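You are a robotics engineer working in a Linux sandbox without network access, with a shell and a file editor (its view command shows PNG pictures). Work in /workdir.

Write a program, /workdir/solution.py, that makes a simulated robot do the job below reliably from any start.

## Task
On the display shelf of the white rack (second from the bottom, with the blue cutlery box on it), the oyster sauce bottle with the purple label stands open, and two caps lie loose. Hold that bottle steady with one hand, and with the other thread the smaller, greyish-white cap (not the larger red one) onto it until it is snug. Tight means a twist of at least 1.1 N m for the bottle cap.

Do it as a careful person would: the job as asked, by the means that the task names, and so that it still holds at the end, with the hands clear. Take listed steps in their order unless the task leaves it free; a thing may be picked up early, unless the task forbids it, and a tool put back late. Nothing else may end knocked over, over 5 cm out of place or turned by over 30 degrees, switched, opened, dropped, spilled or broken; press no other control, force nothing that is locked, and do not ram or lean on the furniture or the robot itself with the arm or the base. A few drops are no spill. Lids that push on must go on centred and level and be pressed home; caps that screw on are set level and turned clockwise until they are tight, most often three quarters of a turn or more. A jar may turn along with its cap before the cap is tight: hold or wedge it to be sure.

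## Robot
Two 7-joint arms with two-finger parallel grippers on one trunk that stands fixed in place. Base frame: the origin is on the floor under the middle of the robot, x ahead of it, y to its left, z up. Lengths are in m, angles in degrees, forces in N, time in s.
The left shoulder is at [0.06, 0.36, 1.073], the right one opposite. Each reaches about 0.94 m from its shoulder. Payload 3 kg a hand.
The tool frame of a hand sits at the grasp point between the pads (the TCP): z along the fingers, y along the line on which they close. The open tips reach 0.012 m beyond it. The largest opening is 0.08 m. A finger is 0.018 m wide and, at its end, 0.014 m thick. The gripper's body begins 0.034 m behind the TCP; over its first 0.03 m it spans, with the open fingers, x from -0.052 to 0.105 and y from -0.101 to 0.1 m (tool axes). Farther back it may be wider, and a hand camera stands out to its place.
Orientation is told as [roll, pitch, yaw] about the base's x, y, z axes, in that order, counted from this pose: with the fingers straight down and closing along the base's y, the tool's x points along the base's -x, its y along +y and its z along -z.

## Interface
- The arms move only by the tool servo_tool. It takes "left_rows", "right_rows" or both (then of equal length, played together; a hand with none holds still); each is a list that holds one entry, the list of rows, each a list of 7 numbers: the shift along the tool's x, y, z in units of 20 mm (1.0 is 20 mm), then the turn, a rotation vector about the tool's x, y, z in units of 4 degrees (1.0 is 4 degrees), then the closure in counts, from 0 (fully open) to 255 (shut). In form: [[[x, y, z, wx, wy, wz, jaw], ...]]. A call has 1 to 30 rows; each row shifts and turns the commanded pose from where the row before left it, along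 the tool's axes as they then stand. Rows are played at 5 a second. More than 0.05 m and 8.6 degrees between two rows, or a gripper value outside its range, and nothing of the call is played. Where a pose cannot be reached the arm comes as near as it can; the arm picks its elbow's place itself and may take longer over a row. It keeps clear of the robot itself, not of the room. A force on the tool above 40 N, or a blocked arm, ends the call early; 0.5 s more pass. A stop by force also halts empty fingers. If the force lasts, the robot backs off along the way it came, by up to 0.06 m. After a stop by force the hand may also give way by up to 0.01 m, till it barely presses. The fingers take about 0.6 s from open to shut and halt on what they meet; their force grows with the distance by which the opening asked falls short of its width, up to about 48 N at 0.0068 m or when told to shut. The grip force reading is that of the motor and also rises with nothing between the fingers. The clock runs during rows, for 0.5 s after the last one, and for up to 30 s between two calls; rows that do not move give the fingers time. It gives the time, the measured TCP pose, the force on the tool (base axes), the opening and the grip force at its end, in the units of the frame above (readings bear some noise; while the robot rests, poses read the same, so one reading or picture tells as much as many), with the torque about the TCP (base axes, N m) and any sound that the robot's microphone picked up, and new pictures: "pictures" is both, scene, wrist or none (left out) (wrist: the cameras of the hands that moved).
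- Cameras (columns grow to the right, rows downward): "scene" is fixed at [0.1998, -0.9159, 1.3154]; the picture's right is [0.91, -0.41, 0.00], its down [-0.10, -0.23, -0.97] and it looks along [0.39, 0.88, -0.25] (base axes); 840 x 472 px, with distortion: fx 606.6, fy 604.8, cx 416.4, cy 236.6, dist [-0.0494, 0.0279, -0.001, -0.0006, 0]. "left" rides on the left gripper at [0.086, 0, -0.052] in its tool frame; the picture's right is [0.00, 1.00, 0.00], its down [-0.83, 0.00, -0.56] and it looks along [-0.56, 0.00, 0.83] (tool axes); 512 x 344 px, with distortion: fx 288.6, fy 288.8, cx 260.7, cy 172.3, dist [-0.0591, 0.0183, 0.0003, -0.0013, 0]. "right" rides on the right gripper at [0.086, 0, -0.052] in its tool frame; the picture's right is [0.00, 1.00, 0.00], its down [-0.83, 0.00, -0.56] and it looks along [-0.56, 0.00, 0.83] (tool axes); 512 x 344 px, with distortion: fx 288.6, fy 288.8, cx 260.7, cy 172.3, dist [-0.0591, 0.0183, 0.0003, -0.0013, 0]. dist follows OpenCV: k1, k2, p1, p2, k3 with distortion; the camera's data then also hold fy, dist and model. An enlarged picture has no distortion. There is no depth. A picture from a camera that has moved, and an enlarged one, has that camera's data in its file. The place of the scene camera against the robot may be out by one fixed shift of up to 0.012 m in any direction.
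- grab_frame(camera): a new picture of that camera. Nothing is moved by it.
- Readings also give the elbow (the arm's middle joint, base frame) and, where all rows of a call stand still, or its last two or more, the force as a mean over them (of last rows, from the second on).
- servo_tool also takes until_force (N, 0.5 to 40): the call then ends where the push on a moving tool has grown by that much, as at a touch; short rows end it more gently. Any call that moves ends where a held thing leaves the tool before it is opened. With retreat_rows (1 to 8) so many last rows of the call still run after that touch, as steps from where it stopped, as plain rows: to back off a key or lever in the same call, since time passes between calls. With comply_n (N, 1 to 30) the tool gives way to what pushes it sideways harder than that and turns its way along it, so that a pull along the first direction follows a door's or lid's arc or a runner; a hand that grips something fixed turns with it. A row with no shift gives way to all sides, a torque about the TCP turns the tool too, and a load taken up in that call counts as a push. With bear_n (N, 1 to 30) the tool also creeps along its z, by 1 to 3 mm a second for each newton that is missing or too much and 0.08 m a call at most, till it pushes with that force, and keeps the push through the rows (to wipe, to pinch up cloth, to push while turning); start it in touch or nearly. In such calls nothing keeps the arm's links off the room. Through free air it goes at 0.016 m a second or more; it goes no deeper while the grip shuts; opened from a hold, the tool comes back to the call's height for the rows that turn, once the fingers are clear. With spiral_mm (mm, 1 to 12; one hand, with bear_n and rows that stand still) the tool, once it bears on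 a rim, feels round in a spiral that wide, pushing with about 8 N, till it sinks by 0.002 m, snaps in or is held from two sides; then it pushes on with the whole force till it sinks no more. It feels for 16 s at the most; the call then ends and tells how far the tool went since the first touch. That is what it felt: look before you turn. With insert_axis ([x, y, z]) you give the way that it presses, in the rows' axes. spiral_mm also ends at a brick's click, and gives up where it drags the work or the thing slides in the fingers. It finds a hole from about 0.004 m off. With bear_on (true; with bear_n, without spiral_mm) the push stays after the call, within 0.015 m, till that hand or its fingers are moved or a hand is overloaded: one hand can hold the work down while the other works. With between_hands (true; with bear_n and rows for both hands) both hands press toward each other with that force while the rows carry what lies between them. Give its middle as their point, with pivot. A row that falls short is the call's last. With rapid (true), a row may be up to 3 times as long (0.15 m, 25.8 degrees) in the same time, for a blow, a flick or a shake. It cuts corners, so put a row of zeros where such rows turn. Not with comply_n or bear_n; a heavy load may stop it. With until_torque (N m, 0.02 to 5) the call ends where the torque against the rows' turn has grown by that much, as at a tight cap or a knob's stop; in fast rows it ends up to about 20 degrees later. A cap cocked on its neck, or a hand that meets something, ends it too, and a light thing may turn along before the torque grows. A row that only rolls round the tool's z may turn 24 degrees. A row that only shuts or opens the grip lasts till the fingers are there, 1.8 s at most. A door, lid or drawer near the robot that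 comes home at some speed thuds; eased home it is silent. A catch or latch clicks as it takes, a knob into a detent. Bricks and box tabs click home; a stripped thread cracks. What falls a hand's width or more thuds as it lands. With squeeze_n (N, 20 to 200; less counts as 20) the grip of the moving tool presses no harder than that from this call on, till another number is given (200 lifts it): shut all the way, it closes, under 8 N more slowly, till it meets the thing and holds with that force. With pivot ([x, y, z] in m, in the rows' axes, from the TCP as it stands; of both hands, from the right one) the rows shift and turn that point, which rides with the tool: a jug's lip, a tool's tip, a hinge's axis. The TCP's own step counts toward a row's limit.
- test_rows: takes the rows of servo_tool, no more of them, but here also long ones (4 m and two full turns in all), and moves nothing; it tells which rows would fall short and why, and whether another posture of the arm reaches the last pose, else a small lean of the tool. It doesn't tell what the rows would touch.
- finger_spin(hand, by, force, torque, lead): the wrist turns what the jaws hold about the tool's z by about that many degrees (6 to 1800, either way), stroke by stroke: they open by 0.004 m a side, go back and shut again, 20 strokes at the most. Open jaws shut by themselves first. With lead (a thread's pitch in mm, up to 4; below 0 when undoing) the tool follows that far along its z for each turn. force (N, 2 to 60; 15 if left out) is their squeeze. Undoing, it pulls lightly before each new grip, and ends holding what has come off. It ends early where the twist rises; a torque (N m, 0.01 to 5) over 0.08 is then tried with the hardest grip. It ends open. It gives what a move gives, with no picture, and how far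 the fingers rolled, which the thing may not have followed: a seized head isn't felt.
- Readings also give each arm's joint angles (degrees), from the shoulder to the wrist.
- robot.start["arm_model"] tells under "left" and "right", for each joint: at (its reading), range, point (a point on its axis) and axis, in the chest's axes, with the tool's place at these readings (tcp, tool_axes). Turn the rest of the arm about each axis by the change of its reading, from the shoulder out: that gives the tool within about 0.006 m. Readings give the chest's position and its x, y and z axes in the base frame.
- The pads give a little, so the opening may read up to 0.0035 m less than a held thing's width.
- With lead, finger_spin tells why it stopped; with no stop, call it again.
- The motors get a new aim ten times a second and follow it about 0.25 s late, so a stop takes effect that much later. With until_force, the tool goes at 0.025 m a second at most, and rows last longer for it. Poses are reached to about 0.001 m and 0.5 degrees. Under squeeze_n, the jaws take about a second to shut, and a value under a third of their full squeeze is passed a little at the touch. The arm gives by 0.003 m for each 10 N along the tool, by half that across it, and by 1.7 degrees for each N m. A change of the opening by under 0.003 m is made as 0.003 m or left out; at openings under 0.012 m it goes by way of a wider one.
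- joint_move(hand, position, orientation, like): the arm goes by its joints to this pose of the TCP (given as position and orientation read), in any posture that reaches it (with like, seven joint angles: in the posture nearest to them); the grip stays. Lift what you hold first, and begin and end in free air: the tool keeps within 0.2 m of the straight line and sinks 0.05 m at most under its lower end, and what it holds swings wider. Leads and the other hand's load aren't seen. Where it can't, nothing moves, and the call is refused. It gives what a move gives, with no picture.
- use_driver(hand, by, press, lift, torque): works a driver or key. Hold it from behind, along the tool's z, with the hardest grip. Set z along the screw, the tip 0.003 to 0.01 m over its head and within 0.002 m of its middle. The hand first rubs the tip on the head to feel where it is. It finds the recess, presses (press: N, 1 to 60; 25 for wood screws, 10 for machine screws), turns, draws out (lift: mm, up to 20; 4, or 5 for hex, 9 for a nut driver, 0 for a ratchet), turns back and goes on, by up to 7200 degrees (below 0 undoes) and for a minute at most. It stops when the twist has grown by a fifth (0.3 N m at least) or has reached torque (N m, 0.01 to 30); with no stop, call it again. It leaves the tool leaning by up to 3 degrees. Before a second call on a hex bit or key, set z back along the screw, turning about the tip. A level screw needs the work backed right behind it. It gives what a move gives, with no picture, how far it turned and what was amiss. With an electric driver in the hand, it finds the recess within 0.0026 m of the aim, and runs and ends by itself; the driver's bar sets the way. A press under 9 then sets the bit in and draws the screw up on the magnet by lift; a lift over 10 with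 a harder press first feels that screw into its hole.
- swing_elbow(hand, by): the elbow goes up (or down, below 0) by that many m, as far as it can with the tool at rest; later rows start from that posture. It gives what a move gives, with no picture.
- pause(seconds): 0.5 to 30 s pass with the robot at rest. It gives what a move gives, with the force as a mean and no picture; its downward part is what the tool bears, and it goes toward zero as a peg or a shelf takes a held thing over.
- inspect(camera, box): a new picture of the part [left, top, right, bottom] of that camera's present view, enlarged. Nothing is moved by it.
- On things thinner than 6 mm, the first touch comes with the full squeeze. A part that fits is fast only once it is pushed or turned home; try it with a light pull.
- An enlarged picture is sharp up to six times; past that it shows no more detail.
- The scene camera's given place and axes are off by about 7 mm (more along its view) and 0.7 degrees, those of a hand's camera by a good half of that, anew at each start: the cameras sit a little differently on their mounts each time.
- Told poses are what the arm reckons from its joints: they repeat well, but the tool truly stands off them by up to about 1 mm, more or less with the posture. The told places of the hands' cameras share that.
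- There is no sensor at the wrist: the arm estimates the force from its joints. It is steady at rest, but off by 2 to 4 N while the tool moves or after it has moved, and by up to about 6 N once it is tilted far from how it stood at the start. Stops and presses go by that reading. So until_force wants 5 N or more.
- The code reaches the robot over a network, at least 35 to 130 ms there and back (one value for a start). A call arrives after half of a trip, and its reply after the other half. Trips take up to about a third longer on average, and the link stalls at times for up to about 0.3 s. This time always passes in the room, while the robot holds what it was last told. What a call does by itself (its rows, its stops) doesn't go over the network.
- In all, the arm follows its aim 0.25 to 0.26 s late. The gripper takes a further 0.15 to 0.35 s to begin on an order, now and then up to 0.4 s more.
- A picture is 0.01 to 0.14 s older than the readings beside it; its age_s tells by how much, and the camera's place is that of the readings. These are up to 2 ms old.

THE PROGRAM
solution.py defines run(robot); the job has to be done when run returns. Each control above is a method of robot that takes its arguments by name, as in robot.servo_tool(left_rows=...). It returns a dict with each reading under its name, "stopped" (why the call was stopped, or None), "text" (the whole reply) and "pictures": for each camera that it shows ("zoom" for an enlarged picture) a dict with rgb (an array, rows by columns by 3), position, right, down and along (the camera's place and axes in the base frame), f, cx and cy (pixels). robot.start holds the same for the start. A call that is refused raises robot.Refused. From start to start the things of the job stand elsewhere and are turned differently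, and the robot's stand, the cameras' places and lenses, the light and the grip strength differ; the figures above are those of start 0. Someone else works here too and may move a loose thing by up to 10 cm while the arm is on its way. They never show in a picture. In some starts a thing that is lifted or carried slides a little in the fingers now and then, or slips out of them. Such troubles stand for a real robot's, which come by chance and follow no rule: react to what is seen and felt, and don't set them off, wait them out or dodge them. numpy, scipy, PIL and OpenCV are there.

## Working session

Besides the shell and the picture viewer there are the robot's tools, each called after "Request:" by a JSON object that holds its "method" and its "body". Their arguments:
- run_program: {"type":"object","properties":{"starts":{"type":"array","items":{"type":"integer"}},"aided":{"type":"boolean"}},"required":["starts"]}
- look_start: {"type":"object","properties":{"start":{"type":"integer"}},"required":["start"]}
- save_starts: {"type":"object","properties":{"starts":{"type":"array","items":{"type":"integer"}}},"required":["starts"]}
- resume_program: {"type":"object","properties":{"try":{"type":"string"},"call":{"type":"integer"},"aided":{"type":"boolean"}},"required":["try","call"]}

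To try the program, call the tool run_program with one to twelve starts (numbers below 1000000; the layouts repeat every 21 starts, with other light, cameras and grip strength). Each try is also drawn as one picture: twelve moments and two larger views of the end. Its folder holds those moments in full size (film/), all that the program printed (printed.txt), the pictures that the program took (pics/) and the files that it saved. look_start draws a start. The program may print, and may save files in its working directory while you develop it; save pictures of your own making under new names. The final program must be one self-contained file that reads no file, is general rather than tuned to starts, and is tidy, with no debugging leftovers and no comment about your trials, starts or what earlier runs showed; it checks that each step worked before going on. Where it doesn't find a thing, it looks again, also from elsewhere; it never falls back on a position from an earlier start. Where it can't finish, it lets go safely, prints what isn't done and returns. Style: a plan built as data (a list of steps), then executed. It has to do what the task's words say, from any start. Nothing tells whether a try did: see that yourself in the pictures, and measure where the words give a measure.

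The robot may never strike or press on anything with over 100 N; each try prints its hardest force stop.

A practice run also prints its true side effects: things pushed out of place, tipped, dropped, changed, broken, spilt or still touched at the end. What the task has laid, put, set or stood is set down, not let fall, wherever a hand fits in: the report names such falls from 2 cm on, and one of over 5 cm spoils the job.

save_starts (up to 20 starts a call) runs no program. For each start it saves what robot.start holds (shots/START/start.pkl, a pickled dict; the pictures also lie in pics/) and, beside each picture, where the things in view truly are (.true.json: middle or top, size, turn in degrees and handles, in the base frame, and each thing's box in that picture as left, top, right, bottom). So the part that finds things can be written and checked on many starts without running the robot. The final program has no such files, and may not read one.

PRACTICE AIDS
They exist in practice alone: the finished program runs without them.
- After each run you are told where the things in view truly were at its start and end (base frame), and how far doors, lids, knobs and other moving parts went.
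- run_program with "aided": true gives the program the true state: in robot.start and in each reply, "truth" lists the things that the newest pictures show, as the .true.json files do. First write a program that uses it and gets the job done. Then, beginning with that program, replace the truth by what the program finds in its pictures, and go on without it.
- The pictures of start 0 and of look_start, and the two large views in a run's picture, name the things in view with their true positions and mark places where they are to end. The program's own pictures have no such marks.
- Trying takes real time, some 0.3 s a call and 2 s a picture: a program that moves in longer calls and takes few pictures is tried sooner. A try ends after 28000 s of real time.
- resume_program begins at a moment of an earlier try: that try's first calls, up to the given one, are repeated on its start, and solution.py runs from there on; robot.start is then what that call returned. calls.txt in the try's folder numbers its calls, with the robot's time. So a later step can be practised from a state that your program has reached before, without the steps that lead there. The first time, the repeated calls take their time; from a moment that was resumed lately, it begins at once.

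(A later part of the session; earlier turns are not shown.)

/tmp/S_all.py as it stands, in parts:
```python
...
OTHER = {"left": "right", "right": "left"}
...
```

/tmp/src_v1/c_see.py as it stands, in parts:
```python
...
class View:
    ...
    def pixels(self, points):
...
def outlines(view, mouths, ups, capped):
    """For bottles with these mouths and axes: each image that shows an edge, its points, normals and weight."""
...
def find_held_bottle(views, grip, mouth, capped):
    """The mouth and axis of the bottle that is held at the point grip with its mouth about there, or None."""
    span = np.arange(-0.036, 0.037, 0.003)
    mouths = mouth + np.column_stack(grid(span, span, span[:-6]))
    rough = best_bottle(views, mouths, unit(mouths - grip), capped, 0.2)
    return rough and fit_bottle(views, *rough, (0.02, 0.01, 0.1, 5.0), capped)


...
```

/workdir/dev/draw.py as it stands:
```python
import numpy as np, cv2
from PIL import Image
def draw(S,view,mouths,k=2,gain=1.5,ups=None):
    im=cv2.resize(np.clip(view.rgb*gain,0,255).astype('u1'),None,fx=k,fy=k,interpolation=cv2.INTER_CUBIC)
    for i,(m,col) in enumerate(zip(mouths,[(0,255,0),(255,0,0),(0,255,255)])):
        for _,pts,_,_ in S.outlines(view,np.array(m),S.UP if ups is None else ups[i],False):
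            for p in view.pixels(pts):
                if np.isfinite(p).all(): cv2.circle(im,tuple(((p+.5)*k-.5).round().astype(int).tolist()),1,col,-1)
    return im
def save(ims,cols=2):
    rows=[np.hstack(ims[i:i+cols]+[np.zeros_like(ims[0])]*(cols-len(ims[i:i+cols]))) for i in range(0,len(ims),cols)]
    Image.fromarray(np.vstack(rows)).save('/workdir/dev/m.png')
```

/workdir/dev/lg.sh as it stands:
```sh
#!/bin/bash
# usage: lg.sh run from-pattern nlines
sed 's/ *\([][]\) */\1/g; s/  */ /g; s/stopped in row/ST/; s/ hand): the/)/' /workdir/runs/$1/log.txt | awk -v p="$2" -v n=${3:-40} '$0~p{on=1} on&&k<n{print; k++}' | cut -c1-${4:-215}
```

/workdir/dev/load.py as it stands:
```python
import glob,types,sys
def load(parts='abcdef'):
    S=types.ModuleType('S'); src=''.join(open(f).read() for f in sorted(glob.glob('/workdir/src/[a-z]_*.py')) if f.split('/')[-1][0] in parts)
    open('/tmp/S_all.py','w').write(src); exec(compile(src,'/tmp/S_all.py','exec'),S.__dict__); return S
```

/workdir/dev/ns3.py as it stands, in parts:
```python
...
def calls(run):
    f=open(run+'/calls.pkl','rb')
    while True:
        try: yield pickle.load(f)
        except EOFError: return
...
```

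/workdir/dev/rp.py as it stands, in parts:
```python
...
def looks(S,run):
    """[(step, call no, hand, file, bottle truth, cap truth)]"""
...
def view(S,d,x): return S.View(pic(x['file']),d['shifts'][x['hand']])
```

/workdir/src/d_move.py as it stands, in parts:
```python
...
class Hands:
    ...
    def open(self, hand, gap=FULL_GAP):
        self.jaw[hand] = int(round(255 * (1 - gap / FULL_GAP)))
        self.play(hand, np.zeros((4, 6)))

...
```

```bash
cd /workdir && ls runs | tail -14; cat runs/027_start50/printed.txt; dev/lg.sh 027_start50 "== reach for the bottle" 26 230; echo ......; dev/lg.sh 027_start50 "== stand the bottle" 30 230
```

```text
025_start53
025_start54
025_start55
026_start50
027_start50
027_start51
027_start56
027_start57
027_start58
027_start59
027_start60
027_start61
027_start62
028_start20
Could not reach for the bottle: the bottle was not seen from near by
Could not stand the bottle in its place: the left hand fell short of its aim
Not done: stand the bottle in its place
== reach for the bottle
 56 t99 servo l[0.4676 -0.0575 1.0649]gap 0.0800/0.0800 g0 F[-0.5 0.2 -3.]Tz 0.24/-0.04 q7 -172 sc 2.11 b ([0.954, 0.135, 0.89], -125.0, 0) c None 
 57 t100 servo l[0.4855 -0.02 1.0391]gap 0.0800/0.0800 g0 F[-1.3 -0.6 -2.1]Tz 0.41/-0.12 q7 -178 sc 2.20 b ([0.954, 0.135, 0.89], -125.0, 0) c ([0.72, 0.08, 0.807], -90.0, 0) 
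 58 t101 servo l[0.5041 0.0202 1.0124]gap 0.0800/0.0800 g0 F[-2.9 0.4 -1.9]Tz 0.50/-0.08 q7 -189 sc 1.44 b ([0.954, 0.135, 0.89], -125.0, 0) c ([0.72, 0.08, 0.807], -90.0, 0) 
 59 t102 servo l[0.521 0.0591 0.9873]gap 0.0800/0.0800 g0 F[0. 0.3 -1.9]Tz 0.12/-0.17 q7 -197 sc 0.86 b ([0.954, 0.135, 0.89], -125.0, 0) c ([0.72, 0.08, 0.807], -90.0, 0) 
 60 t103 servo l[0.5701 0.0319 0.9858]gap 0.0800/0.0800 g0 F[-1.4 1.7 -2.]Tz 0.28/-0.10 q7 -194 sc 1.06 b ([0.954, 0.135, 0.89], -125.0, 0) c ([0.72, 0.08, 0.807], -90.0, 0) 
 61 t104 servo l[0.6193 0.0024 0.9872]gap 0.0800/0.0800 g0 F[-1.9 1.8 -3.2]Tz 0.30/0.03 q7 -192 sc 0.85 b ([0.954, 0.135, 0.89], -125.0, 0) c ([0.72, 0.08, 0.807], -90.0, 0) 
 62 t106 servo l[0.6641 -0.0137 0.9862]gap 0.0800/0.0800 g0 F[-2. 2.1 -1.9]Tz 0.19/-0.08 q7 -163 sc 0.79 b ([0.954, 0.135, 0.89], -125.0, 0) c ([0.72, 0.08, 0.807], -90.0, 0) 
 63 t107 servo l[0.7088 -0.031 0.9871]gap 0.0800/0.0800 g0 F[-1.7 -0.1 -2.]Tz 0.29/-0.32 q7 -124 sc 0.71 b ([0.954, 0.135, 0.89], -125.0, 0) c ([0.72, 0.08, 0.807], -90.0, 0) 
 64 t107 grab_ l[0.7088 -0.031 0.9871]gap 0.0800/0.0800 g0 F[-1.7 -0.1 -2.]Tz 0.29/-0.32 q7 -124 sc 0.71 b ([0.954, 0.135, 0.89], -125.0, 0) c ([0.72, 0.08, 0.807], -90.0, 0) 
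 find_bottle None
 65 t108 servo l[0.7539 -0.0487 0.9856]gap 0.0800/0.0800 g0 F[-1.7 1.3 -1.9]Tz 0.18/-0.27 q7 -116 sc 0.54 b ([0.954, 0.135, 0.89], -125.0, 0) c ([0.889, -0.036, 0.831], 150.0, 90) 
 66 t108 grab_ l[0.7539 -0.0487 0.9856]gap 0.0800/0.0800 g0 F[-1.7 1.3 -1.9]Tz 0.18/-0.27 q7 -116 sc 0.54 b ([0.954, 0.135, 0.89], -125.0, 0) c ([0.889, -0.036, 0.831], 150.0, 90) 
 find_bottle None
 67 t110 servo l[0.7788 -0.003 0.9836]gap 0.0800/0.0800 g0 F[-1.4 0.1 -1.8]Tz 0.22/-0.27 q7 -106 sc 0.45 b ([0.954, 0.135, 0.89], -125.0, 0) c ([0.889, -0.036, 0.831], 150.0, 90) 
 68 t110 grab_ l[0.7788 -0.003 0.9836]gap 0.0800/0.0800 g0 F[-1.4 0.1 -1.8]Tz 0.22/-0.27 q7 -106 sc 0.45 b ([0.954, 0.135, 0.89], -125.0, 0) c ([0.889, -0.036, 0.831], 150.0, 90) 
 find_bottle None
 69 t111 servo l[0.8011 0.0436 0.9785]gap 0.0800/0.0800 g0 F[-0.6 0.7 -2.3]Tz 0.08/-0.21 q7 -99 sc 0.38 b ([0.954, 0.135, 0.89], -125.0, 0) c ([0.889, -0.036, 0.831], 150.0, 90) 
 70 t111 grab_ l[0.8011 0.0436 0.9785]gap 0.0800/0.0800 g0 F[-0.6 0.7 -2.3]Tz 0.08/-0.21 q7 -99 sc 0.38 b ([0.954, 0.135, 0.89], -125.0, 0) c ([0.889, -0.036, 0.831], 150.0, 90) 
 find_bottle[0.9514 0.1344 0.8]
 71 t112 servo l[0.8271 0.0909 0.9761]gap 0.0800/0.0800 g0 F[-0.6 1.1 -1.8]Tz -0.09/-0.29 q7 -93 sc 0.30 b ([0.954, 0.135, 0.89], -125.0, 0) c ([0.72, 0.08, 0.807], -90.0, 0) 
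 72 t112 grab_ l[0.8271 0.0909 0.9761]gap 0.0800/0.0800 g0 F[-0.6 1.1 -1.8]Tz -0.09/-0.29 q7 -93 sc 0.30 b ([0.954, 0.135, 0.89], -125.0, 0) c ([0.72, 0.08, 0.807], -90.0, 0) 
 find_bottle[0.9511 0.1348 0.8]
 73 t114 servo l[0.8488 0.1354 0.9713]gap 0.0800/0.0800 g0 F[-1.1 0.9 -1.7]Tz 0.00/-0.18 q7 -91 sc 0.26 b ([0.954, 0.135, 0.89], -125.0, 0) c ([0.72, 0.08, 0.807], -90.0, 0) 
 74 t114 grab_ l[0.8488 0.1354 0.9713]gap 0.0800/0.0800 g0 F[-1.1 0.9 -1.7]Tz 0.00/-0.18 q7 -91 sc 0.26 b ([0.954, 0.135, 0.89], -125.0, 0) c ([0.72, 0.08, 0.807], -90.0, 0) 
 find_bottle[0.9507 0.1348 0.8]
......
== stand the bottle in its place
381 t550 servo l[0.4946 -0.1241 0.9899]gap 0.0375/0.0795 g44 F[-0.9 1.9 -2.5]Tz 0.36/0.02 q7 -187 sc 1.26 b ([0.496, -0.127, 0.906], 155.0, 1) c ([0.495, -0.127, 0.993], -89.0, 1) 
382 t551 servo l[0.5705 -0.0914 0.9913]gap 0.0375/0.0795 g44 F[-2.9 0.7 -1.6]Tz 0.43/-0.11 q7 -184 sc 0.62 b ([0.572, -0.094, 0.907], 171.0, 1) c ([0.572, -0.094, 0.994], -73.0, 1) 
383 t553 servo l[0.7057 -0.0642 0.9913]gap 0.0375/0.0795 g44 F[-1.3 1.2 -1.1]Tz 0.18/-0.16 q7 -189 sc 0.74 b ([0.709, -0.066, 0.907], -166.0, 1) c ([0.708, -0.066, 0.994], -50.0, 1) 
384 t556 servo l[0.8147 0.0511 0.991]gap 0.0375/0.0795 g43 F[-0.9 0.6 -3.]Tz 0.12/-0.10 q7 -184 sc 0.49 b ([0.818, 0.049, 0.906], -149.0, 0) c ([0.817, 0.05, 0.993], -33.0, 1) 
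385 t558 servo l[0.9041 0.1411 0.9909]gap 0.0375/0.0795 g44 F[-0.4 0.3 -1.9]Tz -0.03/-0.04 q7 -177 sc 0.51 b ([0.907, 0.142, 0.906], -135.0, 1) c ([0.907, 0.141, 0.993], -19.0, 1) 
386 t560 servo l[0.9484 0.1347 0.9905]gap 0.0375/0.0795 g44 F[-1.9 -0.7 -2.1]Tz 0.17/-0.03 q7 -178 sc 0.49 b ([0.951, 0.135, 0.906], -135.0, 1) c ([0.951, 0.135, 0.993], -19.0, 1) 
387 t562 servo l{'until_force': 8}[0.9489 0.1343 0.9753]gap 0.0375/0.0795 g44 F[-1.4 0.9 4.2]Tz 0.19/-0.02 q7 -177 sc 0.86 b ([0.952, 0.135, 0.891], -135.0, 1) c ([0.951, 0.134, 0.978], -19.0, 1) 
388 t565 servo l[0.9493 0.1345 0.9753]gap 0.0382/0.0795 g7 F[-0.4 0. -0.4]Tz 0.15/-0.01 q7 -177 sc 0.85 b ([0.952, 0.136, 0.891], -135.0, 1) c ([0.952, 0.134, 0.978], -20.0, 1) 
389 t566 servo l[0.9491 0.1349 0.9738]gap 0.0413/0.0795 g0 F[-0.6 1.4 -1.2]Tz 0.11/-0.01 q7 -177 sc 0.87 b ([0.952, 0.136, 0.891], -135.0, 0) c ([0.952, 0.136, 0.978], -20.0, 0) 
390 t568 servo l[0.9491 0.1348 0.9738]gap 0.0462/0.0795 g0 F[-0.5 1.1 -0.9]Tz 0.11/0.00 q7 -177 sc 0.87 b ([0.952, 0.136, 0.89], -135.0, 0) c ([0.952, 0.136, 0.977], -20.0, 0) 
391 t570 servo l[0.9491 0.1349 0.9739]gap 0.0800/0.0795 g0 F[-0.5 0.9 -1.]Tz 0.13/-0.01 q7 -177 sc 0.87 b ([0.952, 0.136, 0.89], -135.0, 0) c ([0.952, 0.136, 0.977], -20.0, 0) 
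392 t572 servo l[0.85 0.1496 0.9678]gap 0.0800/0.0795 g0 F[-0.6 0. -1.1]Tz 0.25/0.04 q7 -178 sc 1.03 b ([0.952, 0.136, 0.89], -135.0, 0) c ([0.952, 0.136, 0.977], -20.0, 0) 
!! TROUBLE the left hand fell short of its aim
 cpu 0.1
```

```bash
cd /workdir && cat runs/027_start59/printed.txt; dev/lg.sh 027_start59 "== pick up the cap" 200 230 | grep -v "^[0-9]* t[0-9]* joint" | awk 'NR<=62' | cut -c1-200
```

```text
Could not set the cap on the bottle: the cap does not go over the neck
The cap is tight and the bottle stands in its place.
== pick up the cap
 75 t123 joint l[0.317 0.0233 0.8453]gap 0.0801/0.0506 g0 F[-0.8 0.1 0.5]Tz 0.03/-0.20 q7 -68 sc 1.68 qdev 1 b ([0.401, -0.106, 0.931], 148.0, 2) c ([0.67, 0.03, 0.807], -90.0, 0) 
 76 t125 joint l[0.3405 0.1101 0.776]gap 0.0801/0.0506 g0 F[0.4 0.9 0.]Tz 0.05/-0.16 q7 -60 sc 1.59 qdev 1 b ([0.401, -0.106, 0.93], 148.0, 2) c ([0.67, 0.03, 0.807], -90.0, 0) 
 77 t126 joint l[0.3976 0.1752 0.8084]gap 0.0801/0.0506 g0 F[-1.6 -0.7 -0.3]Tz -0.07/-0.22 q7 -49 sc 1.51 qdev 1 b ([0.401, -0.106, 0.93], 148.0, 2) c ([0.67, 0.03, 0.807], -90.0, 0) 
 78 t128 joint l[0.4272 0.1911 0.882]gap 0.0801/0.0506 g0 F[-0.1 0.2 -1.2]Tz 0.07/-0.16 q7 -39 sc 1.43 qdev 12 like[42. -2. -14. 154. -43. 33. -39.]got[30. -2. -2. 154. -42. 33. -39.]b ([0.401, -0.105
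 79 t130 joint l[0.4119 0.1703 0.9296]gap 0.0801/0.0506 g0 F[1.6 1.6 0.5]Tz -0.04/-0.16 q7 -28 sc 1.37 qdev 1 b ([0.401, -0.106, 0.93], 148.0, 2) c ([0.67, 0.03, 0.807], -90.0, 0) 
 80 t131 servo l[0.4121 0.1711 0.8496]gap 0.0801/0.0506 g0 F[1.5 -0.8 1.3]Tz 0.14/-0.13 q7 -45 sc 1.26 b ([0.401, -0.105, 0.931], 148.0, 2) c ([0.67, 0.03, 0.807], -90.0, 0) 
 81 t135 servo l[0.6629 0.0353 0.849]gap 0.0801/0.0506 g0 F[0.7 1.1 0.5]Tz -0.05/-0.23 q7 -56 sc 0.93 b ([0.401, -0.105, 0.931], 148.0, 2) c ([0.67, 0.03, 0.807], -90.0, 0) 
 82 t135 grab_ l[0.6629 0.0353 0.849]gap 0.0801/0.0506 g0 F[0.7 1.1 0.5]Tz -0.05/-0.23 q7 -56 sc 0.93 b ([0.401, -0.106, 0.93], 148.0, 2) c ([0.67, 0.03, 0.807], -90.0, 0) 
 find_cap[0.6695 0.0285 0.8]
 83 t136 servo l[0.6698 0.0275 0.8455]gap 0.0801/0.0506 g0 F[-1.8 0.7 2.6]Tz -0.03/-0.21 q7 -55 sc 1.03 b ([0.401, -0.106, 0.931], 148.0, 2) c ([0.67, 0.03, 0.807], -90.0, 0) 
 84 t138 servo l[0.6689 0.0285 0.8137]gap 0.0801/0.0506 g0 F[-0.1 -0.1 2.4]Tz 0.07/-0.23 q7 -56 sc 0.70 b ([0.401, -0.106, 0.931], 148.0, 2) c ([0.67, 0.03, 0.807], -90.0, 0) 
 85 t139 servo l[0.6695 0.0292 0.8143]gap 0.0801/0.0506 g0 F[0.8 1. 1.2]Tz 0.08/-0.28 q7 27 sc 0.72 b ([0.401, -0.105, 0.93], 148.0, 2) c ([0.67, 0.03, 0.807], -90.0, 0) 
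 86 t143 servo l{'squeeze_n': 20}[0.6695 0.0288 0.814]gap 0.0378/0.0506 g17 F[1.1 1.3 0.1]Tz 0.08/-0.26 q7 27 sc 0.70 b ([0.401, -0.106, 0.931], 148.0, 2) c ([0.671, 0.028, 0.807], -90.0, 0) 
 87 t145 servo l[0.6695 0.0288 0.814]gap 0.0374/0.0506 g41 F[1.2 1.3 0.2]Tz 0.07/-0.28 q7 27 sc 0.70 b ([0.401, -0.106, 0.931], 148.0, 2) c ([0.671, 0.028, 0.807], -90.0, 0) 
 88 t146 servo l[0.6696 0.0288 0.814]gap 0.0414/0.0506 g0 F[1.2 1.4 0.2]Tz 0.07/-0.27 q7 27 sc 0.70 b ([0.401, -0.106, 0.931], 148.0, 2) c ([0.671, 0.028, 0.807], -90.0, 0) 
 89 t148 servo l[0.6692 0.0288 0.8137]gap 0.0464/0.0506 g0 F[-0.2 2.5 0.8]Tz 0.13/-0.28 q7 27 sc 0.71 b ([0.401, -0.106, 0.931], 148.0, 2) c ([0.671, 0.028, 0.807], -90.0, 0) 
 90 t150 servo l[0.6692 0.0287 0.8137]gap 0.0594/0.0506 g0 F[-0.1 2.4 0.7]Tz 0.12/-0.28 q7 27 sc 0.71 b ([0.401, -0.106, 0.931], 148.0, 2) c ([0.671, 0.028, 0.807], -90.0, 0) 
 91 t152 servo l[0.669 0.0284 0.814]gap 0.0594/0.0506 g0 F[0.3 0.5 1.3]Tz 0.05/-0.29 q7 -56 sc 0.69 b ([0.401, -0.106, 0.931], 148.0, 2) c ([0.671, 0.028, 0.807], -90.0, 0) 
 92 t155 servo l{'squeeze_n': 20}[0.6696 0.0286 0.8142]gap 0.0374/0.0506 g17 F[0. 0.5 -0.1]Tz 0.08/-0.30 q7 -56 sc 0.72 b ([0.401, -0.106, 0.931], 148.0, 2) c ([0.669, 0.028, 0.807], -90.0, 0) 
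 93 t156 servo l[0.6688 0.0266 0.8447]gap 0.0374/0.0506 g17 F[-0.5 1.3 0.3]Tz 0.03/-0.31 q7 -56 sc 1.05 b ([0.401, -0.106, 0.93], 148.0, 2) c ([0.669, 0.026, 0.838], -90.0, 0) 
 94 t157 servo l[0.6633 0.0356 0.8492]gap 0.0374/0.0506 g17 F[0.6 2.3 0.4]Tz -0.02/-0.27 q7 -56 sc 0.94 b ([0.401, -0.106, 0.93], 148.0, 2) c ([0.663, 0.035, 0.842], -90.0, 0) 
 95 t160 servo l[0.4127 0.1719 0.8494]gap 0.0374/0.0506 g17 F[0.4 0.5 1.2]Tz 0.06/-0.18 q7 -45 sc 1.26 b ([0.401, -0.106, 0.93], 148.0, 2) c ([0.413, 0.172, 0.842], -90.0, 0) 
 96 t162 servo l[0.412 0.1714 0.9292]gap 0.0374/0.0506 g17 F[-0.1 1.1 0.]Tz -0.04/-0.19 q7 -26 sc 1.36 b ([0.401, -0.106, 0.93], 148.0, 2) c ([0.412, 0.171, 0.922], -90.0, 0) 
 cpu 0.8
== hold the bottle upright under the cap
 97 t164 joint l[0.4042 0.0749 0.9801]gap 0.0372/0.0506 g21 F[0.2 1.3 1.7]Tz 0.02/-0.21 q7 -21 sc 2.05 qdev 2 b ([0.401, -0.105, 0.931], 148.0, 2) c ([0.404, 0.074, 0.973], -88.0, 3) 
 98 t165 joint l[0.4195 -0.0094 1.0353]gap 0.0372/0.0506 g21 F[-1.3 3.2 1.4]Tz 0.05/-0.19 q7 -28 sc 1.19 qdev 2 b ([0.401, -0.105, 0.931], 148.0, 2) c ([0.419, -0.01, 1.028], -102.0, 2) 
 99 t167 joint l[0.4002 -0.1 1.0836]gap 0.0372/0.0506 g21 F[1.1 0.3 1.4]Tz 0.14/-0.23 q7 -34 sc 1.24 qdev 1 b ([0.401, -0.105, 0.931], 148.0, 2) c ([0.4, -0.101, 1.073], -116.0, 0) 
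100 t168 servo l[0.4004 -0.1 1.0824]gap 0.0372/0.0506 g20 F[-0.3 0.5 1.]Tz 0.10/-0.24 q7 -35 sc 1.23 b ([0.401, -0.105, 0.931], 148.0, 2) c ([0.4, -0.101, 1.072], -116.0, 0) 
101 t171 servo l[0.4002 -0.1002 1.0825]gap 0.0372/0.0506 g21 F[0.5 0.2 0.4]Tz 0.05/-0.26 q7 -185 sc 1.49 b ([0.401, -0.105, 0.931], 148.0, 2) c ([0.399, -0.101, 1.072], 94.0, 0) 
102 t171 grab_ l[0.4002 -0.1002 1.0825]gap 0.0372/0.0506 g21 F[0.5 0.2 0.4]Tz 0.05/-0.26 q7 -185 sc 1.49 b ([0.401, -0.105, 0.931], 148.0, 2) c ([0.399, -0.101, 1.072], 94.0, 0) 
103 t173 servo l[0.4001 -0.1 1.0819]gap 0.0372/0.0506 g21 F[0.4 0.8 0.6]Tz 0.02/-0.26 q7 -92 sc 1.28 b ([0.401, -0.105, 0.931], 148.0, 2) c ([0.399, -0.101, 1.072], -173.0, 0) 
104 t173 grab_ l[0.4001 -0.1 1.0819]gap 0.0372/0.0506 g21 F[0.4 0.8 0.6]Tz 0.02/-0.26 q7 -92 sc 1.28 b ([0.401, -0.105, 0.931], 148.0, 2) c ([0.399, -0.101, 1.072], -173.0, 0) 
105 t175 servo l[0.3997 -0.1 1.082]gap 0.0372/0.0506 g21 F[1.4 -0.3 0.6]Tz 0.05/-0.26 q7 1 sc 1.60 b ([0.401, -0.105, 0.931], 148.0, 2) c ([0.399, -0.101, 1.072], -80.0, 0) 
106 t175 grab_ l[0.3997 -0.1 1.082]gap 0.0372/0.0506 g21 F[1.4 -0.3 0.6]Tz 0.05/-0.26 q7 1 sc 1.60 b ([0.401, -0.105, 0.931], 148.0, 2) c ([0.399, -0.101, 1.072], -80.0, 0) 
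107 t177 servo l[0.3998 -0.1 1.082]gap 0.0372/0.0506 g21 F[0.5 1.3 0.1]Tz 0.06/-0.23 q7 95 sc 1.72 b ([0.401, -0.105, 0.931], 148.0, 2) c ([0.399, -0.101, 1.072], 14.0, 0) 
108 t177 grab_ l[0.3998 -0.1 1.082]gap 0.0372/0.0506 g21 F[0.5 1.3 0.1]Tz 0.06/-0.23 q7 95 sc 1.72 b ([0.401, -0.105, 0.931], 148.0, 2) c ([0.399, -0.101, 1.072], 14.0, 0) 
 find_held_bottle (array([0.3997, -0.1019, 1.0225]), array([-0. , -0.3]))
 cpu 1.0
== set the cap on the bottle
109 t179 servo l[0.397 -0.0984 1.0485]gap 0.0372/0.0506 g20 F[-0.8 0.2 1.9]Tz 0.15/-0.24 q7 96 sc 1.66 b ([0.401, -0.105, 0.931], 148.0, 2) c ([0.396, -0.099, 1.038], 14.0, 0) 
110 t182 servo l{'until_force': 6}[0.3974 -0.0988 1.0374]gap 0.0372/0.0506 g21 F[0. 1.7 1.5]Tz 0.08/-0.29 q7 96 sc 1.64 b ([0.401, -0.105, 0.929], 148.0, 1) c ([0.397, -0.099, 1.027], 14.0, 0) ST 9 (l
111 t183 servo l[0.3964 -0.0981 1.0431]gap 0.0372/0.0506 g21 F[0.3 0.4 1.1]Tz 0.00/-0.31 q7 96 sc 1.64 b ([0.401, -0.106, 0.929], 148.0, 1) c ([0.396, -0.099, 1.033], 14.0, 0) 
112 t183 servo l[0.3997 -0.1021 1.0433]gap 0.0372/0.0506 g21 F[0.5 1.4 -0.8]Tz 0.02/-0.31 q7 97 sc 1.60 b ([0.401, -0.106, 0.929], 148.0, 1) c ([0.399, -0.103, 1.033], 14.0, 1) 
113 t185 servo l{'until_force': 6}[0.4001 -0.1027 1.0363]gap 0.0372/0.0506 g21 F[0.7 0.8 0.4]Tz -0.02/-0.30 q7 97 sc 1.59 b ([0.401, -0.106, 0.928], 148.0, 1) c ([0.399, -0.103, 1.026], 14.0, 1) ST 6 
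114 t186 servo l[0.3992 -0.1016 1.0421]gap 0.0372/0.0506 g21 F[0.5 1.2 0.8]Tz -0.01/-0.31 q7 96 sc 1.63 b ([0.401, -0.106, 0.928], 148.0, 1) c ([0.399, -0.102, 1.032], 14.0, 0) 
115 t187 servo l[0.3997 -0.1026 1.0514]gap 0.0372/0.0506 g21 F[-1.5 1.8 1.]Tz -0.04/-0.29 q7 96 sc 1.64 b ([0.401, -0.106, 0.928], 148.0, 1) c ([0.399, -0.103, 1.041], 14.0, 0) 
116 t188 servo r[0.4009 -0.1028 0.8996]gap 0.0506/0.0372 g43 F[-0.1 -2.2 0.5]Tz -0.31/-0.02 q7 -165 sc 1.88 b ([0.401, -0.106, 0.931], 148.0, 1) c ([0.399, -0.103, 1.041], 14.0, 0) 
117 t189 servo l[0.4001 -0.1009 1.0454]gap 0.0372/0.0506 g21 F[0.1 -1.1 1.5]Tz 0.10/-0.36 q7 96 sc 1.64 b ([0.401, -0.106, 0.931], 148.0, 1) c ([0.399, -0.101, 1.035], 14.0, 0) 
118 t191 servo l{'until_force': 6}[0.4009 -0.1019 1.0377]gap 0.0372/0.0506 g21 F[-1.1 1.2 1.5]Tz 0.09/-0.37 q7 96 sc 1.63 b ([0.401, -0.106, 0.93], 148.0, 1) c ([0.4, -0.102, 1.028], 14.0, 0) ST 7 (le
119 t192 servo l[0.4008 -0.1009 1.0439]gap 0.0372/0.0506 g21 F[1. -0.5 -0.8]Tz -0.04/-0.36 q7 96 sc 1.64 b ([0.401, -0.106, 0.93], 148.0, 1) c ([0.4, -0.101, 1.034], 14.0, 0) 
120 t192 servo l[0.3984 -0.1037 1.0437]gap 0.0372/0.0506 g20 F[1.7 -0.1 1.4]Tz -0.04/-0.34 q7 96 sc 1.61 b ([0.401, -0.106, 0.93], 148.0, 1) c ([0.398, -0.104, 1.034], 14.0, 0) 
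121 t194 servo l{'until_force': 6}[0.3992 -0.1038 1.0359]gap 0.0372/0.0506 g20 F[0. 0.9 2.1]Tz 0.20/-0.32 q7 97 sc 1.57 b ([0.401, -0.106, 0.928], 148.0, 1) c ([0.398, -0.104, 1.026], 14.0, 0) ST 7 (l
122 t196 servo l[0.3988 -0.1026 1.0419]gap 0.0372/0.0506 g21 F[-1. -0.8 -0.6]Tz 0.03/-0.31 q7 96 sc 1.62 b ([0.401, -0.106, 0.928], 148.0, 1) c ([0.398, -0.103, 1.032], 14.0, 0) 
123 t196 servo l[0.3989 -0.1028 1.0512]gap 0.0372/0.0506 g21 F[1. 0.6 0.1]Tz 0.02/-0.31 q7 96 sc 1.64 b ([0.401, -0.106, 0.928], 148.0, 1) c ([0.398, -0.103, 1.041], 14.0, 0) 
124 t197 servo r[0.4007 -0.1026 0.8999]gap 0.0506/0.0372 g43 F[-0.9 -3.1 -1.8]Tz -0.17/0.01 q7 -165 sc 1.88 b ([0.401, -0.105, 0.931], 148.0, 1) c ([0.398, -0.103, 1.041], 14.0, 0) 
125 t198 servo l[0.4003 -0.101 1.0451]gap 0.0372/0.0506 g20 F[0.3 0.1 1.5]Tz 0.01/-0.14 q7 96 sc 1.64 b ([0.401, -0.105, 0.931], 148.0, 1) c ([0.4, -0.101, 1.035], 14.0, 0) 
126 t200 servo l{'until_force': 6}[0.4002 -0.1005 1.0379]gap 0.0372/0.0506 g21 F[-0.3 0.1 1.1]Tz 0.11/-0.11 q7 96 sc 1.64 b ([0.401, -0.106, 0.93], 148.0, 1) c ([0.4, -0.101, 1.028], 14.0, 0) ST 6 (le
127 t201 servo l[0.3992 -0.1012 1.044]gap 0.0372/0.0506 g21 F[1.3 1.1 0.]Tz 0.02/-0.13 q7 96 sc 1.61 b ([0.401, -0.106, 0.93], 148.0, 1) c ([0.399, -0.102, 1.034], 14.0, 1) 
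128 t202 servo l[0.4013 -0.1026 1.0441]gap 0.0372/0.0506 g20 F[-1.1 2.2 0.5]Tz 0.12/-0.14 q7 96 sc 1.64 b ([0.401, -0.106, 0.93], 148.0, 1) c ([0.401, -0.103, 1.034], 14.0, 0) 
129 t204 servo l{'until_force': 6}[0.4016 -0.1031 1.0365]gap 0.0372/0.0506 g21 F[0.2 0.4 2.5]Tz 0.13/-0.05 q7 96 sc 1.63 b ([0.401, -0.106, 0.929], 148.0, 1) c ([0.401, -0.104, 1.026], 14.0, 0) ST 7 (
```

```bash
cd /workdir && dev/lg.sh 027_start50 "^ 74 t" 8 200; echo ....; dev/lg.sh 027_start59 "== set the cap" 400 260 | grep -E "until_force|find_held|==|TROUBLE" | sed -E 's/gap[^F]*F/F/; s/Tz.*sc [0-9.]+//; s/\{.until_force.: 6\}//' | cut -c1-150 | awk 'NR<=60'
```

```text
 74 t114 grab_ l[0.8488 0.1354 0.9713]gap 0.0800/0.0800 g0 F[-1.1 0.9 -1.7]Tz 0.00/-0.18 q7 -91 sc 0.26 b ([0.954, 0.135, 0.89], -125.0, 0) c ([0.72, 0.08, 0.807], -90.0, 0) 
 find_bottle[0.9507 0.1348 0.8]
 75 t115 servo l[0.8997 0.1347 0.9713]gap 0.0800/0.0800 g0 F[-1.3 0.6 -1.3]Tz 0.00/-0.17 q7 -101 sc -0.36 b ([0.954, 0.135, 0.89], -125.0, 0) c ([0.889, -0.036, 0.831], 150.0, 90) 
 76 t115 grab_ l[0.8997 0.1347 0.9713]gap 0.0800/0.0800 g0 F[-1.3 0.6 -1.3]Tz 0.00/-0.17 q7 -101 sc -0.36 b ([0.954, 0.135, 0.89], -125.0, 0) c ([0.889, -0.036, 0.831], 150.0, 90) 
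 find_bottle None
!! TROUBLE the bottle was not seen from near by
 foot[0.9523 0.132 0.8]
 cpu 0.5
....
== set the cap on the bottle
110 t182 servo l[0.3974 -0.0988 1.0374]F[0. 1.7 1.5] b ([0.401, -0.105, 0.929], 148.0, 1) c ([0.397, -0.099, 1.027], 14.0, 0) ST 9 (left) force on the
113 t185 servo l[0.4001 -0.1027 1.0363]F[0.7 0.8 0.4] b ([0.401, -0.106, 0.928], 148.0, 1) c ([0.399, -0.103, 1.026], 14.0, 1) ST 6 (left) force on th
118 t191 servo l[0.4009 -0.1019 1.0377]F[-1.1 1.2 1.5] b ([0.401, -0.106, 0.93], 148.0, 1) c ([0.4, -0.102, 1.028], 14.0, 0) ST 7 (left) force on the 
121 t194 servo l[0.3992 -0.1038 1.0359]F[0. 0.9 2.1] b ([0.401, -0.106, 0.928], 148.0, 1) c ([0.398, -0.104, 1.026], 14.0, 0) ST 7 (left) force on the
126 t200 servo l[0.4002 -0.1005 1.0379]F[-0.3 0.1 1.1] b ([0.401, -0.106, 0.93], 148.0, 1) c ([0.4, -0.101, 1.028], 14.0, 0) ST 6 (left) force on the 
129 t204 servo l[0.4016 -0.1031 1.0365]F[0.2 0.4 2.5] b ([0.401, -0.106, 0.929], 148.0, 1) c ([0.401, -0.104, 1.026], 14.0, 0) ST 7 (left) force on th
132 t207 servo l[0.3983 -0.1023 1.0346]F[0.6 -0.8 0.9] b ([0.401, -0.106, 0.927], 148.0, 1) c ([0.398, -0.103, 1.024], 14.0, 0) ST 7 (left) force on t
137 t213 servo l[0.4001 -0.1033 1.0376]F[-0.6 0. 1.1] b ([0.401, -0.106, 0.93], 148.0, 0) c ([0.399, -0.104, 1.028], 14.0, 0) ST 6 (left) force on the
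140 t216 servo l[0.4006 -0.1005 1.0361]F[-0.4 1.5 2.1] b ([0.401, -0.106, 0.928], 148.0, 0) c ([0.4, -0.101, 1.026], 14.0, 0) ST 6 (left) force on the
143 t220 servo l[0.4019 -0.1032 1.0345]F[-1.1 2.5 0.8] b ([0.401, -0.106, 0.927], 148.0, 0) c ([0.401, -0.104, 1.024], 14.0, 0) ST 7 (left) force on t
148 t226 servo l[0.3973 -0.1032 1.0384]F[-0.2 1. 1.2] b ([0.401, -0.106, 0.931], 148.0, 0) c ([0.397, -0.104, 1.028], 14.0, 1) ST 7 (left) force on th
151 t230 servo l[0.3996 -0.105 1.0371]F[0.6 0.2 2.] b ([0.401, -0.106, 0.929], 148.0, 0) c ([0.399, -0.105, 1.027], 14.0, 0) ST 7 (left) force on the 
154 t234 servo l[0.4014 -0.1006 1.0359]F[0. 1.2 1.6] b ([0.401, -0.106, 0.928], 148.0, 0) c ([0.401, -0.101, 1.026], 14.0, 0) ST 6 (left) force on the
159 t239 servo l[0.3982 -0.1035 1.0377]F[0.7 0.5 0.1] b ([0.401, -0.105, 0.93], 148.0, 0) c ([0.397, -0.104, 1.027], 14.0, 0) ST 6 (left) force on the
162 t242 servo l[0.4007 -0.0989 1.0362]F[0.9 1.1 1.2] b ([0.401, -0.106, 0.928], 148.0, 0) c ([0.4, -0.099, 1.026], 14.0, 0) ST 7 (left) force on the 
165 t246 servo l[0.4036 -0.1015 1.0343]F[0.4 2.1 0.8] b ([0.401, -0.106, 0.927], 148.0, 0) c ([0.403, -0.102, 1.024], 14.0, 0) ST 7 (left) force on th
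170 t252 servo l[0.3964 -0.1035 1.037]F[0.8 0.4 0.3] b ([0.401, -0.106, 0.929], 148.0, 0) c ([0.396, -0.104, 1.027], 14.0, 0) ST 6 (left) force on the
173 t255 servo l[0.3976 -0.1057 1.0357]F[-0.1 0.6 1.1] b ([0.401, -0.106, 0.928], 148.0, 0) c ([0.397, -0.106, 1.026], 14.0, 0) ST 7 (left) force on t
178 t261 servo l[0.4029 -0.0994 1.0375]F[0.5 1.8 2.] b ([0.401, -0.106, 0.93], 148.0, 0) c ([0.402, -0.1, 1.027], 14.0, 0) ST 7 (left) force on the to
181 t264 servo l[0.3969 -0.105 1.0361]F[1.4 1. 0.] b ([0.401, -0.106, 0.928], 148.0, 0) c ([0.396, -0.105, 1.026], 14.0, 0) ST 6 (left) force on the t
184 t268 servo l[0.4034 -0.0989 1.0343]F[0.5 1.6 0.6] b ([0.401, -0.107, 0.927], 148.0, 0) c ([0.403, -0.099, 1.024], 14.0, 0) ST 7 (left) force on th
189 t273 servo l[0.4042 -0.0999 1.0373]F[1.4 0.2 2.6] b ([0.401, -0.106, 0.93], 148.0, 0) c ([0.404, -0.1, 1.027], 14.0, 0) ST 7 (left) force on the t
192 t277 servo l[0.3956 -0.105 1.036]F[-0.8 1.4 0.3] b ([0.401, -0.107, 0.928], 148.0, 0) c ([0.395, -0.106, 1.026], 14.0, 0) ST 6 (left) force on the
197 t283 servo l[0.3966 -0.1054 1.038]F[-0.9 0.7 0.8] b ([0.401, -0.106, 0.93], 148.0, 0) c ([0.396, -0.106, 1.028], 14.0, 0) ST 6 (left) force on the
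200 t287 servo l[0.4038 -0.0997 1.0368]F[1. 0.8 -0.7] b ([0.401, -0.107, 0.928], 148.0, 1) c ([0.403, -0.1, 1.027], 14.0, 0) ST 7 (left) force on the 
203 t291 servo l[0.3966 -0.107 1.0342]F[0.2 2. 2.1] b ([0.401, -0.107, 0.927], 148.0, 1) c ([0.396, -0.108, 1.024], 14.0, 0) ST 8 (left) force on the 
208 t296 servo l[0.4041 -0.0975 1.0375]F[-1.2 1.3 1.1] b ([0.401, -0.106, 0.929], 148.0, 1) c ([0.403, -0.098, 1.027], 14.0, 0) ST 6 (left) force on t
211 t300 servo l[0.406 -0.0992 1.0361]F[0.3 1.5 1.1] b ([0.401, -0.107, 0.928], 148.0, 1) c ([0.405, -0.1, 1.026], 14.0, 0) ST 6 (left) force on the t
214 t304 servo l[0.3959 -0.1056 1.035]F[-0.7 0.6 -0.6] b ([0.401, -0.107, 0.927], 148.0, 1) c ([0.395, -0.106, 1.025], 14.0, 0) ST 6 (left) force on t
219 t309 servo l[0.3965 -0.1067 1.0374]F[-1.2 0.7 1.] b ([0.401, -0.106, 0.93], 148.0, 1) c ([0.396, -0.107, 1.027], 14.0, 1) ST 6 (left) force on the
222 t313 servo l[0.4056 -0.0984 1.0354]F[-0.5 0.5 0.] b ([0.401, -0.107, 0.928], 148.0, 1) c ([0.405, -0.099, 1.025], 14.0, 1) ST 7 (left) force on th
227 t318 servo l[0.3956 -0.1061 1.0379]F[1. 1. 2.5] b ([0.401, -0.106, 0.93], 148.0, 1) c ([0.395, -0.107, 1.027], 14.0, 0) ST 7 (left) force on the t
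230 t322 servo l[0.3949 -0.106 1.0364]F[1.5 0.6 1.4] b ([0.401, -0.107, 0.928], 148.0, 1) c ([0.394, -0.107, 1.026], 14.0, 1) ST 6 (left) force on the
233 t326 servo l[0.3955 -0.1084 1.0348]F[1.1 0.7 1.] b ([0.401, -0.107, 0.927], 148.0, 1) c ([0.395, -0.109, 1.025], 14.0, 0) ST 6 (left) force on the
!! TROUBLE the cap does not go over the neck
== find the cap
244 t343 servo l[0.67 0.0277 0.8173]F[-0.1 0.3 6.7] b ([0.401, -0.107, 0.927], 148.0, 1) c ([0.67, 0.027, 0.807], -95.0, 0) 
== pick up the cap
== hold the bottle upright under the cap
 find_held_bottle (array([0.4016, -0.1075, 1.0181]), array([1.1, -2.8]))
 find_held_bottle (array([0.4003, -0.1 , 1.0209]), array([-0.2, 0.2]))
== set the cap on the bottle
293 t421 servo l[0.3979 -0.0966 1.0355]F[-0.5 1. 2.1] b ([0.402, -0.105, 0.928], 148.0, 2) c ([0.397, -0.098, 1.025], 14.0, 1) ST 9 (left) force on th
296 t425 servo l[0.4007 -0.1004 1.0339]F[1.7 1. 0.] b ([0.402, -0.105, 0.926], 148.0, 2) c ([0.4, -0.102, 1.024], 14.0, 1) ST 7 (left) force on the to
301 t430 servo l[0.4009 -0.0988 1.0364]F[0. 0.1 1.3] b ([0.402, -0.104, 0.928], 148.0, 2) c ([0.4, -0.1, 1.026], 14.0, 1) ST 7 (left) force on the too
304 t434 servo l[0.4 -0.1015 1.0348]F[1. 0.4 0.9] b ([0.402, -0.105, 0.927], 148.0, 2) c ([0.399, -0.103, 1.025], 14.0, 0) ST 6 (left) force on the to
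309 t440 servo l[0.4013 -0.0993 1.0361]F[2.6 0.8 -0.2] b ([0.402, -0.105, 0.928], 148.0, 1) c ([0.4, -0.1, 1.026], 14.0, 0) ST 7 (left) force on the t
312 t443 servo l[0.4021 -0.1012 1.0349]F[-1.5 1.3 -0.2] b ([0.402, -0.105, 0.926], 148.0, 2) c ([0.401, -0.102, 1.025], 14.0, 0) ST 7 (left) force on 
317 t449 servo l[0.3998 -0.1001 1.0364]F[0.7 0.6 0.8] b ([0.402, -0.105, 0.928], 148.0, 2) c ([0.399, -0.101, 1.026], 14.0, 1) ST 7 (left) force on th
320 t454 servo l[0.4012 -0.1017 1.0257]F[1.9 -0.9 -1.1] b ([0.401, -0.104, 0.927], 148.0, 1) c ([0.4, -0.103, 1.015], 14.0, 1) ST 12 (left) force on t
== run the cap down its thread
== tighten the cap
== let go of the cap
== take the bottle back
 find_held_bottle (array([0.4001, -0.101 , 1.0182]), array([0.2, -1.2]))
== stand the bottle in its place
397 t568 servo l{'until_force': 8}[0.5676 -0.0821 0.9791]F[3.2 0.9 1.5] b ([0.571, -0.086, 0.891], 176.0, 0) c ([0.571, -0.086, 0.978], -66.0, 0) ST 1
```

```bash
cd /workdir && cat > dev/hops.py <<'E'
import sys,glob,re,numpy as np,pickle
from ns3 import calls
for f in sorted(glob.glob('/workdir/runs/'+sys.argv[1]+'/log.txt')):
    L=open(f).read().split('\n'); on=False; n=0; out=[]; last=None; meas=None
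    try: C={c[0]:c for c in calls(f[:-8])}
    except Exception as e: C={}
    for l in L:
        if 'find_held_bottle (' in l:
            v=[float(x) for x in re.findall(r'-?\d+\.\d*',l)]; meas=(np.array(v[:3]),np.array(v[3:5]),last)
        if re.match(r' *\d+ t',l): last=l
        if l.startswith('=='):
            if on: out.append(n)
            on='set the cap' in l; n=0
            if on and meas:
                m=re.search(r'b \(\[(.*?)\], (.*?), (\d+)\)',meas[2])
                if m:
                    b=np.array(eval(m.group(1))); c=meas[0][:2]-0.0905*np.radians(meas[1]); e=c-b[:2]
                    k=int(meas[2].split()[0]); w='left' if ' l ' in meas[2][:20] else 'right'; h='left' if w=='right' else 'right'
                    if k in C: R=C[k][4][h][1][1]; e=np.array([e@R[:2,2],e@R[:2,1]])
                    out.append('err(z,y) %s tilt %s meas %.1f'%((e*1000).round(1),m.group(3),np.hypot(*meas[1])))
        if on and 'until_force' in l: n+=1
    if out: print(f.split('/')[-2],out)
E
cd dev && python3 hops.py '02[3-7]*' 2>&1 | tail -40
```

```text
025_start48 ['err(z,y) [-1.1 -2. ] tilt 2 meas 1.9', 33, 'err(z,y) [-1.6 -1.5] tilt 3 meas 0.5', 1]
025_start49 ['err(z,y) [-2.   0.1] tilt 0 meas 0.9', 1]
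025_start52 ['err(z,y) [-0.9 -3.9] tilt 0 meas 1.5', 11]
025_start53 ['err(z,y) [-0.9 -0.7] tilt 1 meas 1.3', 7]
025_start54 ['err(z,y) [-1.7 -0.5] tilt 2 meas 0.9', 1]
025_start55 ['err(z,y) [-0.4  0.8] tilt 0 meas 0.4', 33, 'err(z,y) [-1.1  1.3] tilt 1 meas 1.5', 5]
027_start50 ['err(z,y) [1.6 1.7] tilt 0 meas 1.2', 2]
027_start58 ['err(z,y) [ 2.  -2.3] tilt 2 meas 0.4', 4]
027_start59 ['err(z,y) [3.7 0.8] tilt 2 meas 0.3', 34, 'err(z,y) [ 3.7 -0.1] tilt 2 meas 0.3', 8]
027_start60 ['err(z,y) [ 1.3 -0.3] tilt 0 meas 1.5', 2]
027_start61 ['err(z,y) [ 2.1 -0.9] tilt 2 meas 0.8', 2]
027_start62 ['err(z,y) [ 1.3 -1.7] tilt 0 meas 1.3', 4]
```

```bash
cd /workdir && cat dev/ovb.py dev/rp.py; ls runs/027_start59/pics | head -50 | tr '\n' ' '; sed -n 1,22p dev/ns3.py
```

```text
import pickle,numpy as np,cv2,sys
from load import load; from draw import save
S=load('abc'); np.set_printoptions(suppress=True,precision=3,linewidth=200)
def ov(pic,arms,qs,gain=1.6):
    v=S.View(pic); im=np.clip(v.rgb*gain,0,255).astype('u1').copy()
    for h,q in qs.items():
        for c,r,k in zip(arms[h].balls(np.array(q)),S.BALL_RADIUS,S.BALL_LINK):
            p=v.pixels(c); d=(c-v.place)@v.axes[:,2]
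            if np.isfinite(p).all() and d>.12 and k<6: cv2.circle(im,tuple(p.astype(int).tolist()),int(v.focus[0]*r/d),(255,255,0) if k%2 else (0,255,255),1)
    return im
if __name__=='__main__':
    st=pickle.load(open('../shots/8/start.pkl','rb')); arms={h:S.Arm(h,st) for h in S.OTHER}
    o=pickle.load(open('../runs/026_start50/state.pkl','rb')); q=o[0]['left_joint angles']
    b=arms['left'].balls(np.array(q))
    for i in range(7,22): print(i,S.BALL_LINK[i],b[i],S.BALL_RADIUS[i],'gap to beam %.3f'%(np.hypot(max(.6-b[i,0],0),max(1.186-b[i,2],0))-S.BALL_RADIUS[i]))
    a=ov(o[1]['pictures']['scene'],arms,{'left':q}); c=ov(o[2]['pictures']['right'],arms,{'left':q})
    save([a,cv2.copyMakeBorder(cv2.resize(c,(702,472)),0,0,0,138,0)],1)
    qs={h:o[0][h+'_joint angles'] for h in arms}
    ims=[ov(o[1]['pictures']['scene'],arms,{'left':qs['left']}),cv2.copyMakeBorder(cv2.resize(ov(o[2]['pictures']['right'],arms,{'left':q}),(702,472)),0,0,0,138,0),
         ov(o[1]['pictures']['scene'],arms,{'right':qs['right']}),cv2.copyMakeBorder(cv2.resize(ov(o[3]['pictures']['left'],arms,{'right':qs['right']}),(702,472)),0,0,0,138,0)]
    for s in (2,10):
        st=pickle.load(open(f'../shots/{s}/start.pkl','rb')); ims.append(ov(st['pictures']['scene'],arms,{h:st[h+'_joint angles'] for h in arms}))
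    save(ims,2)
import glob,pickle,re,os,numpy as np
from load import load
from ov import pic
from draw import *
np.set_printoptions(suppress=True,linewidth=200,precision=1)
def looks(S,run):
    """[(step, call no, hand, file, bottle truth, cap truth)]"""
    run=glob.glob('/workdir/runs/'+run)[0]
    d=pickle.load(open(sorted(glob.glob(run+'/survey*.pkl'))[0],'rb')) if glob.glob(run+'/survey*.pkl') else None
    files=[f for f in sorted(glob.glob(run+'/pics/*.png')) if not os.path.basename(f).startswith('000')]
    out=[]; k=0; step=''; n=0
    for l in open(run+'/log.txt'):
        if l.startswith('=='): step=l[3:].strip(); n+=1
        if ' grab_ ' in l:
            b=re.search(r' b (\(.*?\)|None) c (\(.*?\)|None)',l)
            out.append(dict(step=step,n=n,call=int(l.split()[0]),hand=files[k].split('_')[-1][:-4],file=files[k],b=eval(b[1]),c=eval(b[2]))); k+=1
    return d,out
def view(S,d,x): return S.View(pic(x['file']),d['shifts'][x['hand']])
000_left.json 000_left.png 000_right.json 000_right.png 000_scene.json 000_scene.png 005_left.json 005_left.png 007_left.json 007_left.png 011_left.json 011_left.png 019_left.json 019_left.png 024_left.json 024_left.png 026_left.json 026_left.png 028_right.json 028_right.png 031_right.json 031_right.png 034_right.json 034_right.png 043_right.json 043_right.png 048_right.json 048_right.png 050_right.json 050_right.png 070_left.json 070_left.png 072_left.json 072_left.png 100_left.json 100_left.png 124_left.json 124_left.png 126_left.json 126_left.png 128_left.json 128_left.png 130_left.json 130_left.png 291_left.json 291_left.png 312_left.json 312_left.png 314_left.json 314_left.png import pickle,sys,glob,numpy as np
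from load import load
np.set_printoptions(suppress=True,linewidth=220,precision=1)
S=load('ab'); st=pickle.load(open('../shots/0/start.pkl','rb'))
arms={h:S.Arm(h,st) for h in S.OTHER}
def calls(run):
    f=open(run+'/calls.pkl','rb')
    while True:
        try: yield pickle.load(f)
        except EOFError: return
def null(arm,q):
    o,r=arm.links(q); sign=np.where(np.arange(7)%2,1,arm.mirror)[:,None]
    pins=np.stack([r[k,:,1 if k%2 else 2] for k in range(7)])*sign
    J=np.concatenate([np.cross(pins,o[6]-o[[0,0,0,3,4,4,6]]),pins],-1).T
    n=np.linalg.svd(J)[2][-1]
    e=lambda q: arm.links(q)[0][2,2]
    return n*np.sign(e(q+n*.1)-e(q-n*.1)),J
if __name__=='__main__':
  for run in sorted(glob.glob('../runs/'+sys.argv[1])):
    for n,c,a,b,af,stp in calls(run):
        if c!='servo_tool' or not int(sys.argv[2])<=n<=int(sys.argv[3]): continue
        h='left' if 'left_rows' in a else 'right'; arm=arms[h]
```

```bash
cd /workdir/dev && cat draw.py | head -20; cat > held.py <<'E'
import sys,glob,re,pickle,numpy as np,cv2
from load import load
from rp import looks,view
from ns3 import calls
from draw import save
np.set_printoptions(suppress=True,linewidth=200,precision=1)
def sets(S,run):
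    d,L=looks(S,run); run=glob.glob('/workdir/runs/'+run)[0]
    C={c[0]:c for c in calls(run)}
    L=[x for x in L if 'upright' in x['step'] or 'take the bottle back' in x['step']]
    for k in range(0,len(L)-3,4):
        g=L[k:k+4]; w=g[0]['hand']; h=S.OTHER[w]
        yield dict(views=[view(S,d,x) for x in g],b=g[-1]['b'],c=g[-1]['c'],hold=C[g[-1]['call']][4][h][1],work=C[g[-1]['call']][4][w][1],capped='back' in g[0]['step'],call=g[-1]['call'],hand=h)
def overlay(S,v,mouth,up,capped,Z=3):
    c=v.pixels(mouth-.04*up); x0,y0=int(c[0])-75,int(c[1])-75
    im=cv2.resize(cv2.copyMakeBorder(np.clip(v.rgb*1.3,0,255).astype('u1'),200,200,200,200,0)[y0+200:y0+350,x0+200:x0+350],None,fx=Z,fy=Z,interpolation=cv2.INTER_CUBIC)
    for _,p,_,_ in S.outlines(v,mouth,up,capped):
        for a in v.pixels(p):
            if np.isfinite(a).all(): cv2.circle(im,tuple(((a-[x0,y0]+.5)*Z-.5).round().astype(int).tolist()),1,(0,255,0),-1)
    return im
if __name__=='__main__':
    S=load('abc'); ims=[]
    for run in sys.argv[1:]:
        s=next(sets(S,run)); place,axes=s['hold']
        m,u=S.find_held_bottle(s['views'],place+.003*axes[:,2],place+.003*axes[:,2]+.121*S.UP,s['capped'])
        print(run,m*1000,np.degrees(u[:2]),s['b'],axes[:,2])
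        ims+=[overlay(S,v,m,u,s['capped']) for v in s['views']]
    save(ims,4)
E
python3 held.py 027_start59 027_start58 027_start61
```

```text
import numpy as np, cv2
from PIL import Image
def draw(S,view,mouths,k=2,gain=1.5,ups=None):
    im=cv2.resize(np.clip(view.rgb*gain,0,255).astype('u1'),None,fx=k,fy=k,interpolation=cv2.INTER_CUBIC)
    for i,(m,col) in enumerate(zip(mouths,[(0,255,0),(255,0,0),(0,255,255)])):
        for _,pts,_,_ in S.outlines(view,np.array(m),S.UP if ups is None else ups[i],False):
            for p in view.pixels(pts):
                if np.isfinite(p).all(): cv2.circle(im,tuple(((p+.5)*k-.5).round().astype(int).tolist()),1,col,-1)
    return im
def save(ims,cols=2):
    rows=[np.hstack(ims[i:i+cols]+[np.zeros_like(ims[0])]*(cols-len(ims[i:i+cols]))) for i in range(0,len(ims),cols)]
    Image.fromarray(np.vstack(rows)).save('/workdir/dev/m.png')
027_start59 [ 399.7 -101.9 1022.4] [-0.  -0.3] ([0.401, -0.105, 0.931], 148.0, 2) [-0.1  1.  -0. ]
027_start58 [ 398.3  104.4 1021.1] [0.2 2.4] ([0.4, 0.104, 0.93], -166.0, 1) [ 0. -1.  0.]
027_start61 [ 400.5    2.4 1022.3] [0.7 2.4] ([0.4, 0.002, 0.932], 127.0, 1) [ 0.1 -1.  -0. ]
```

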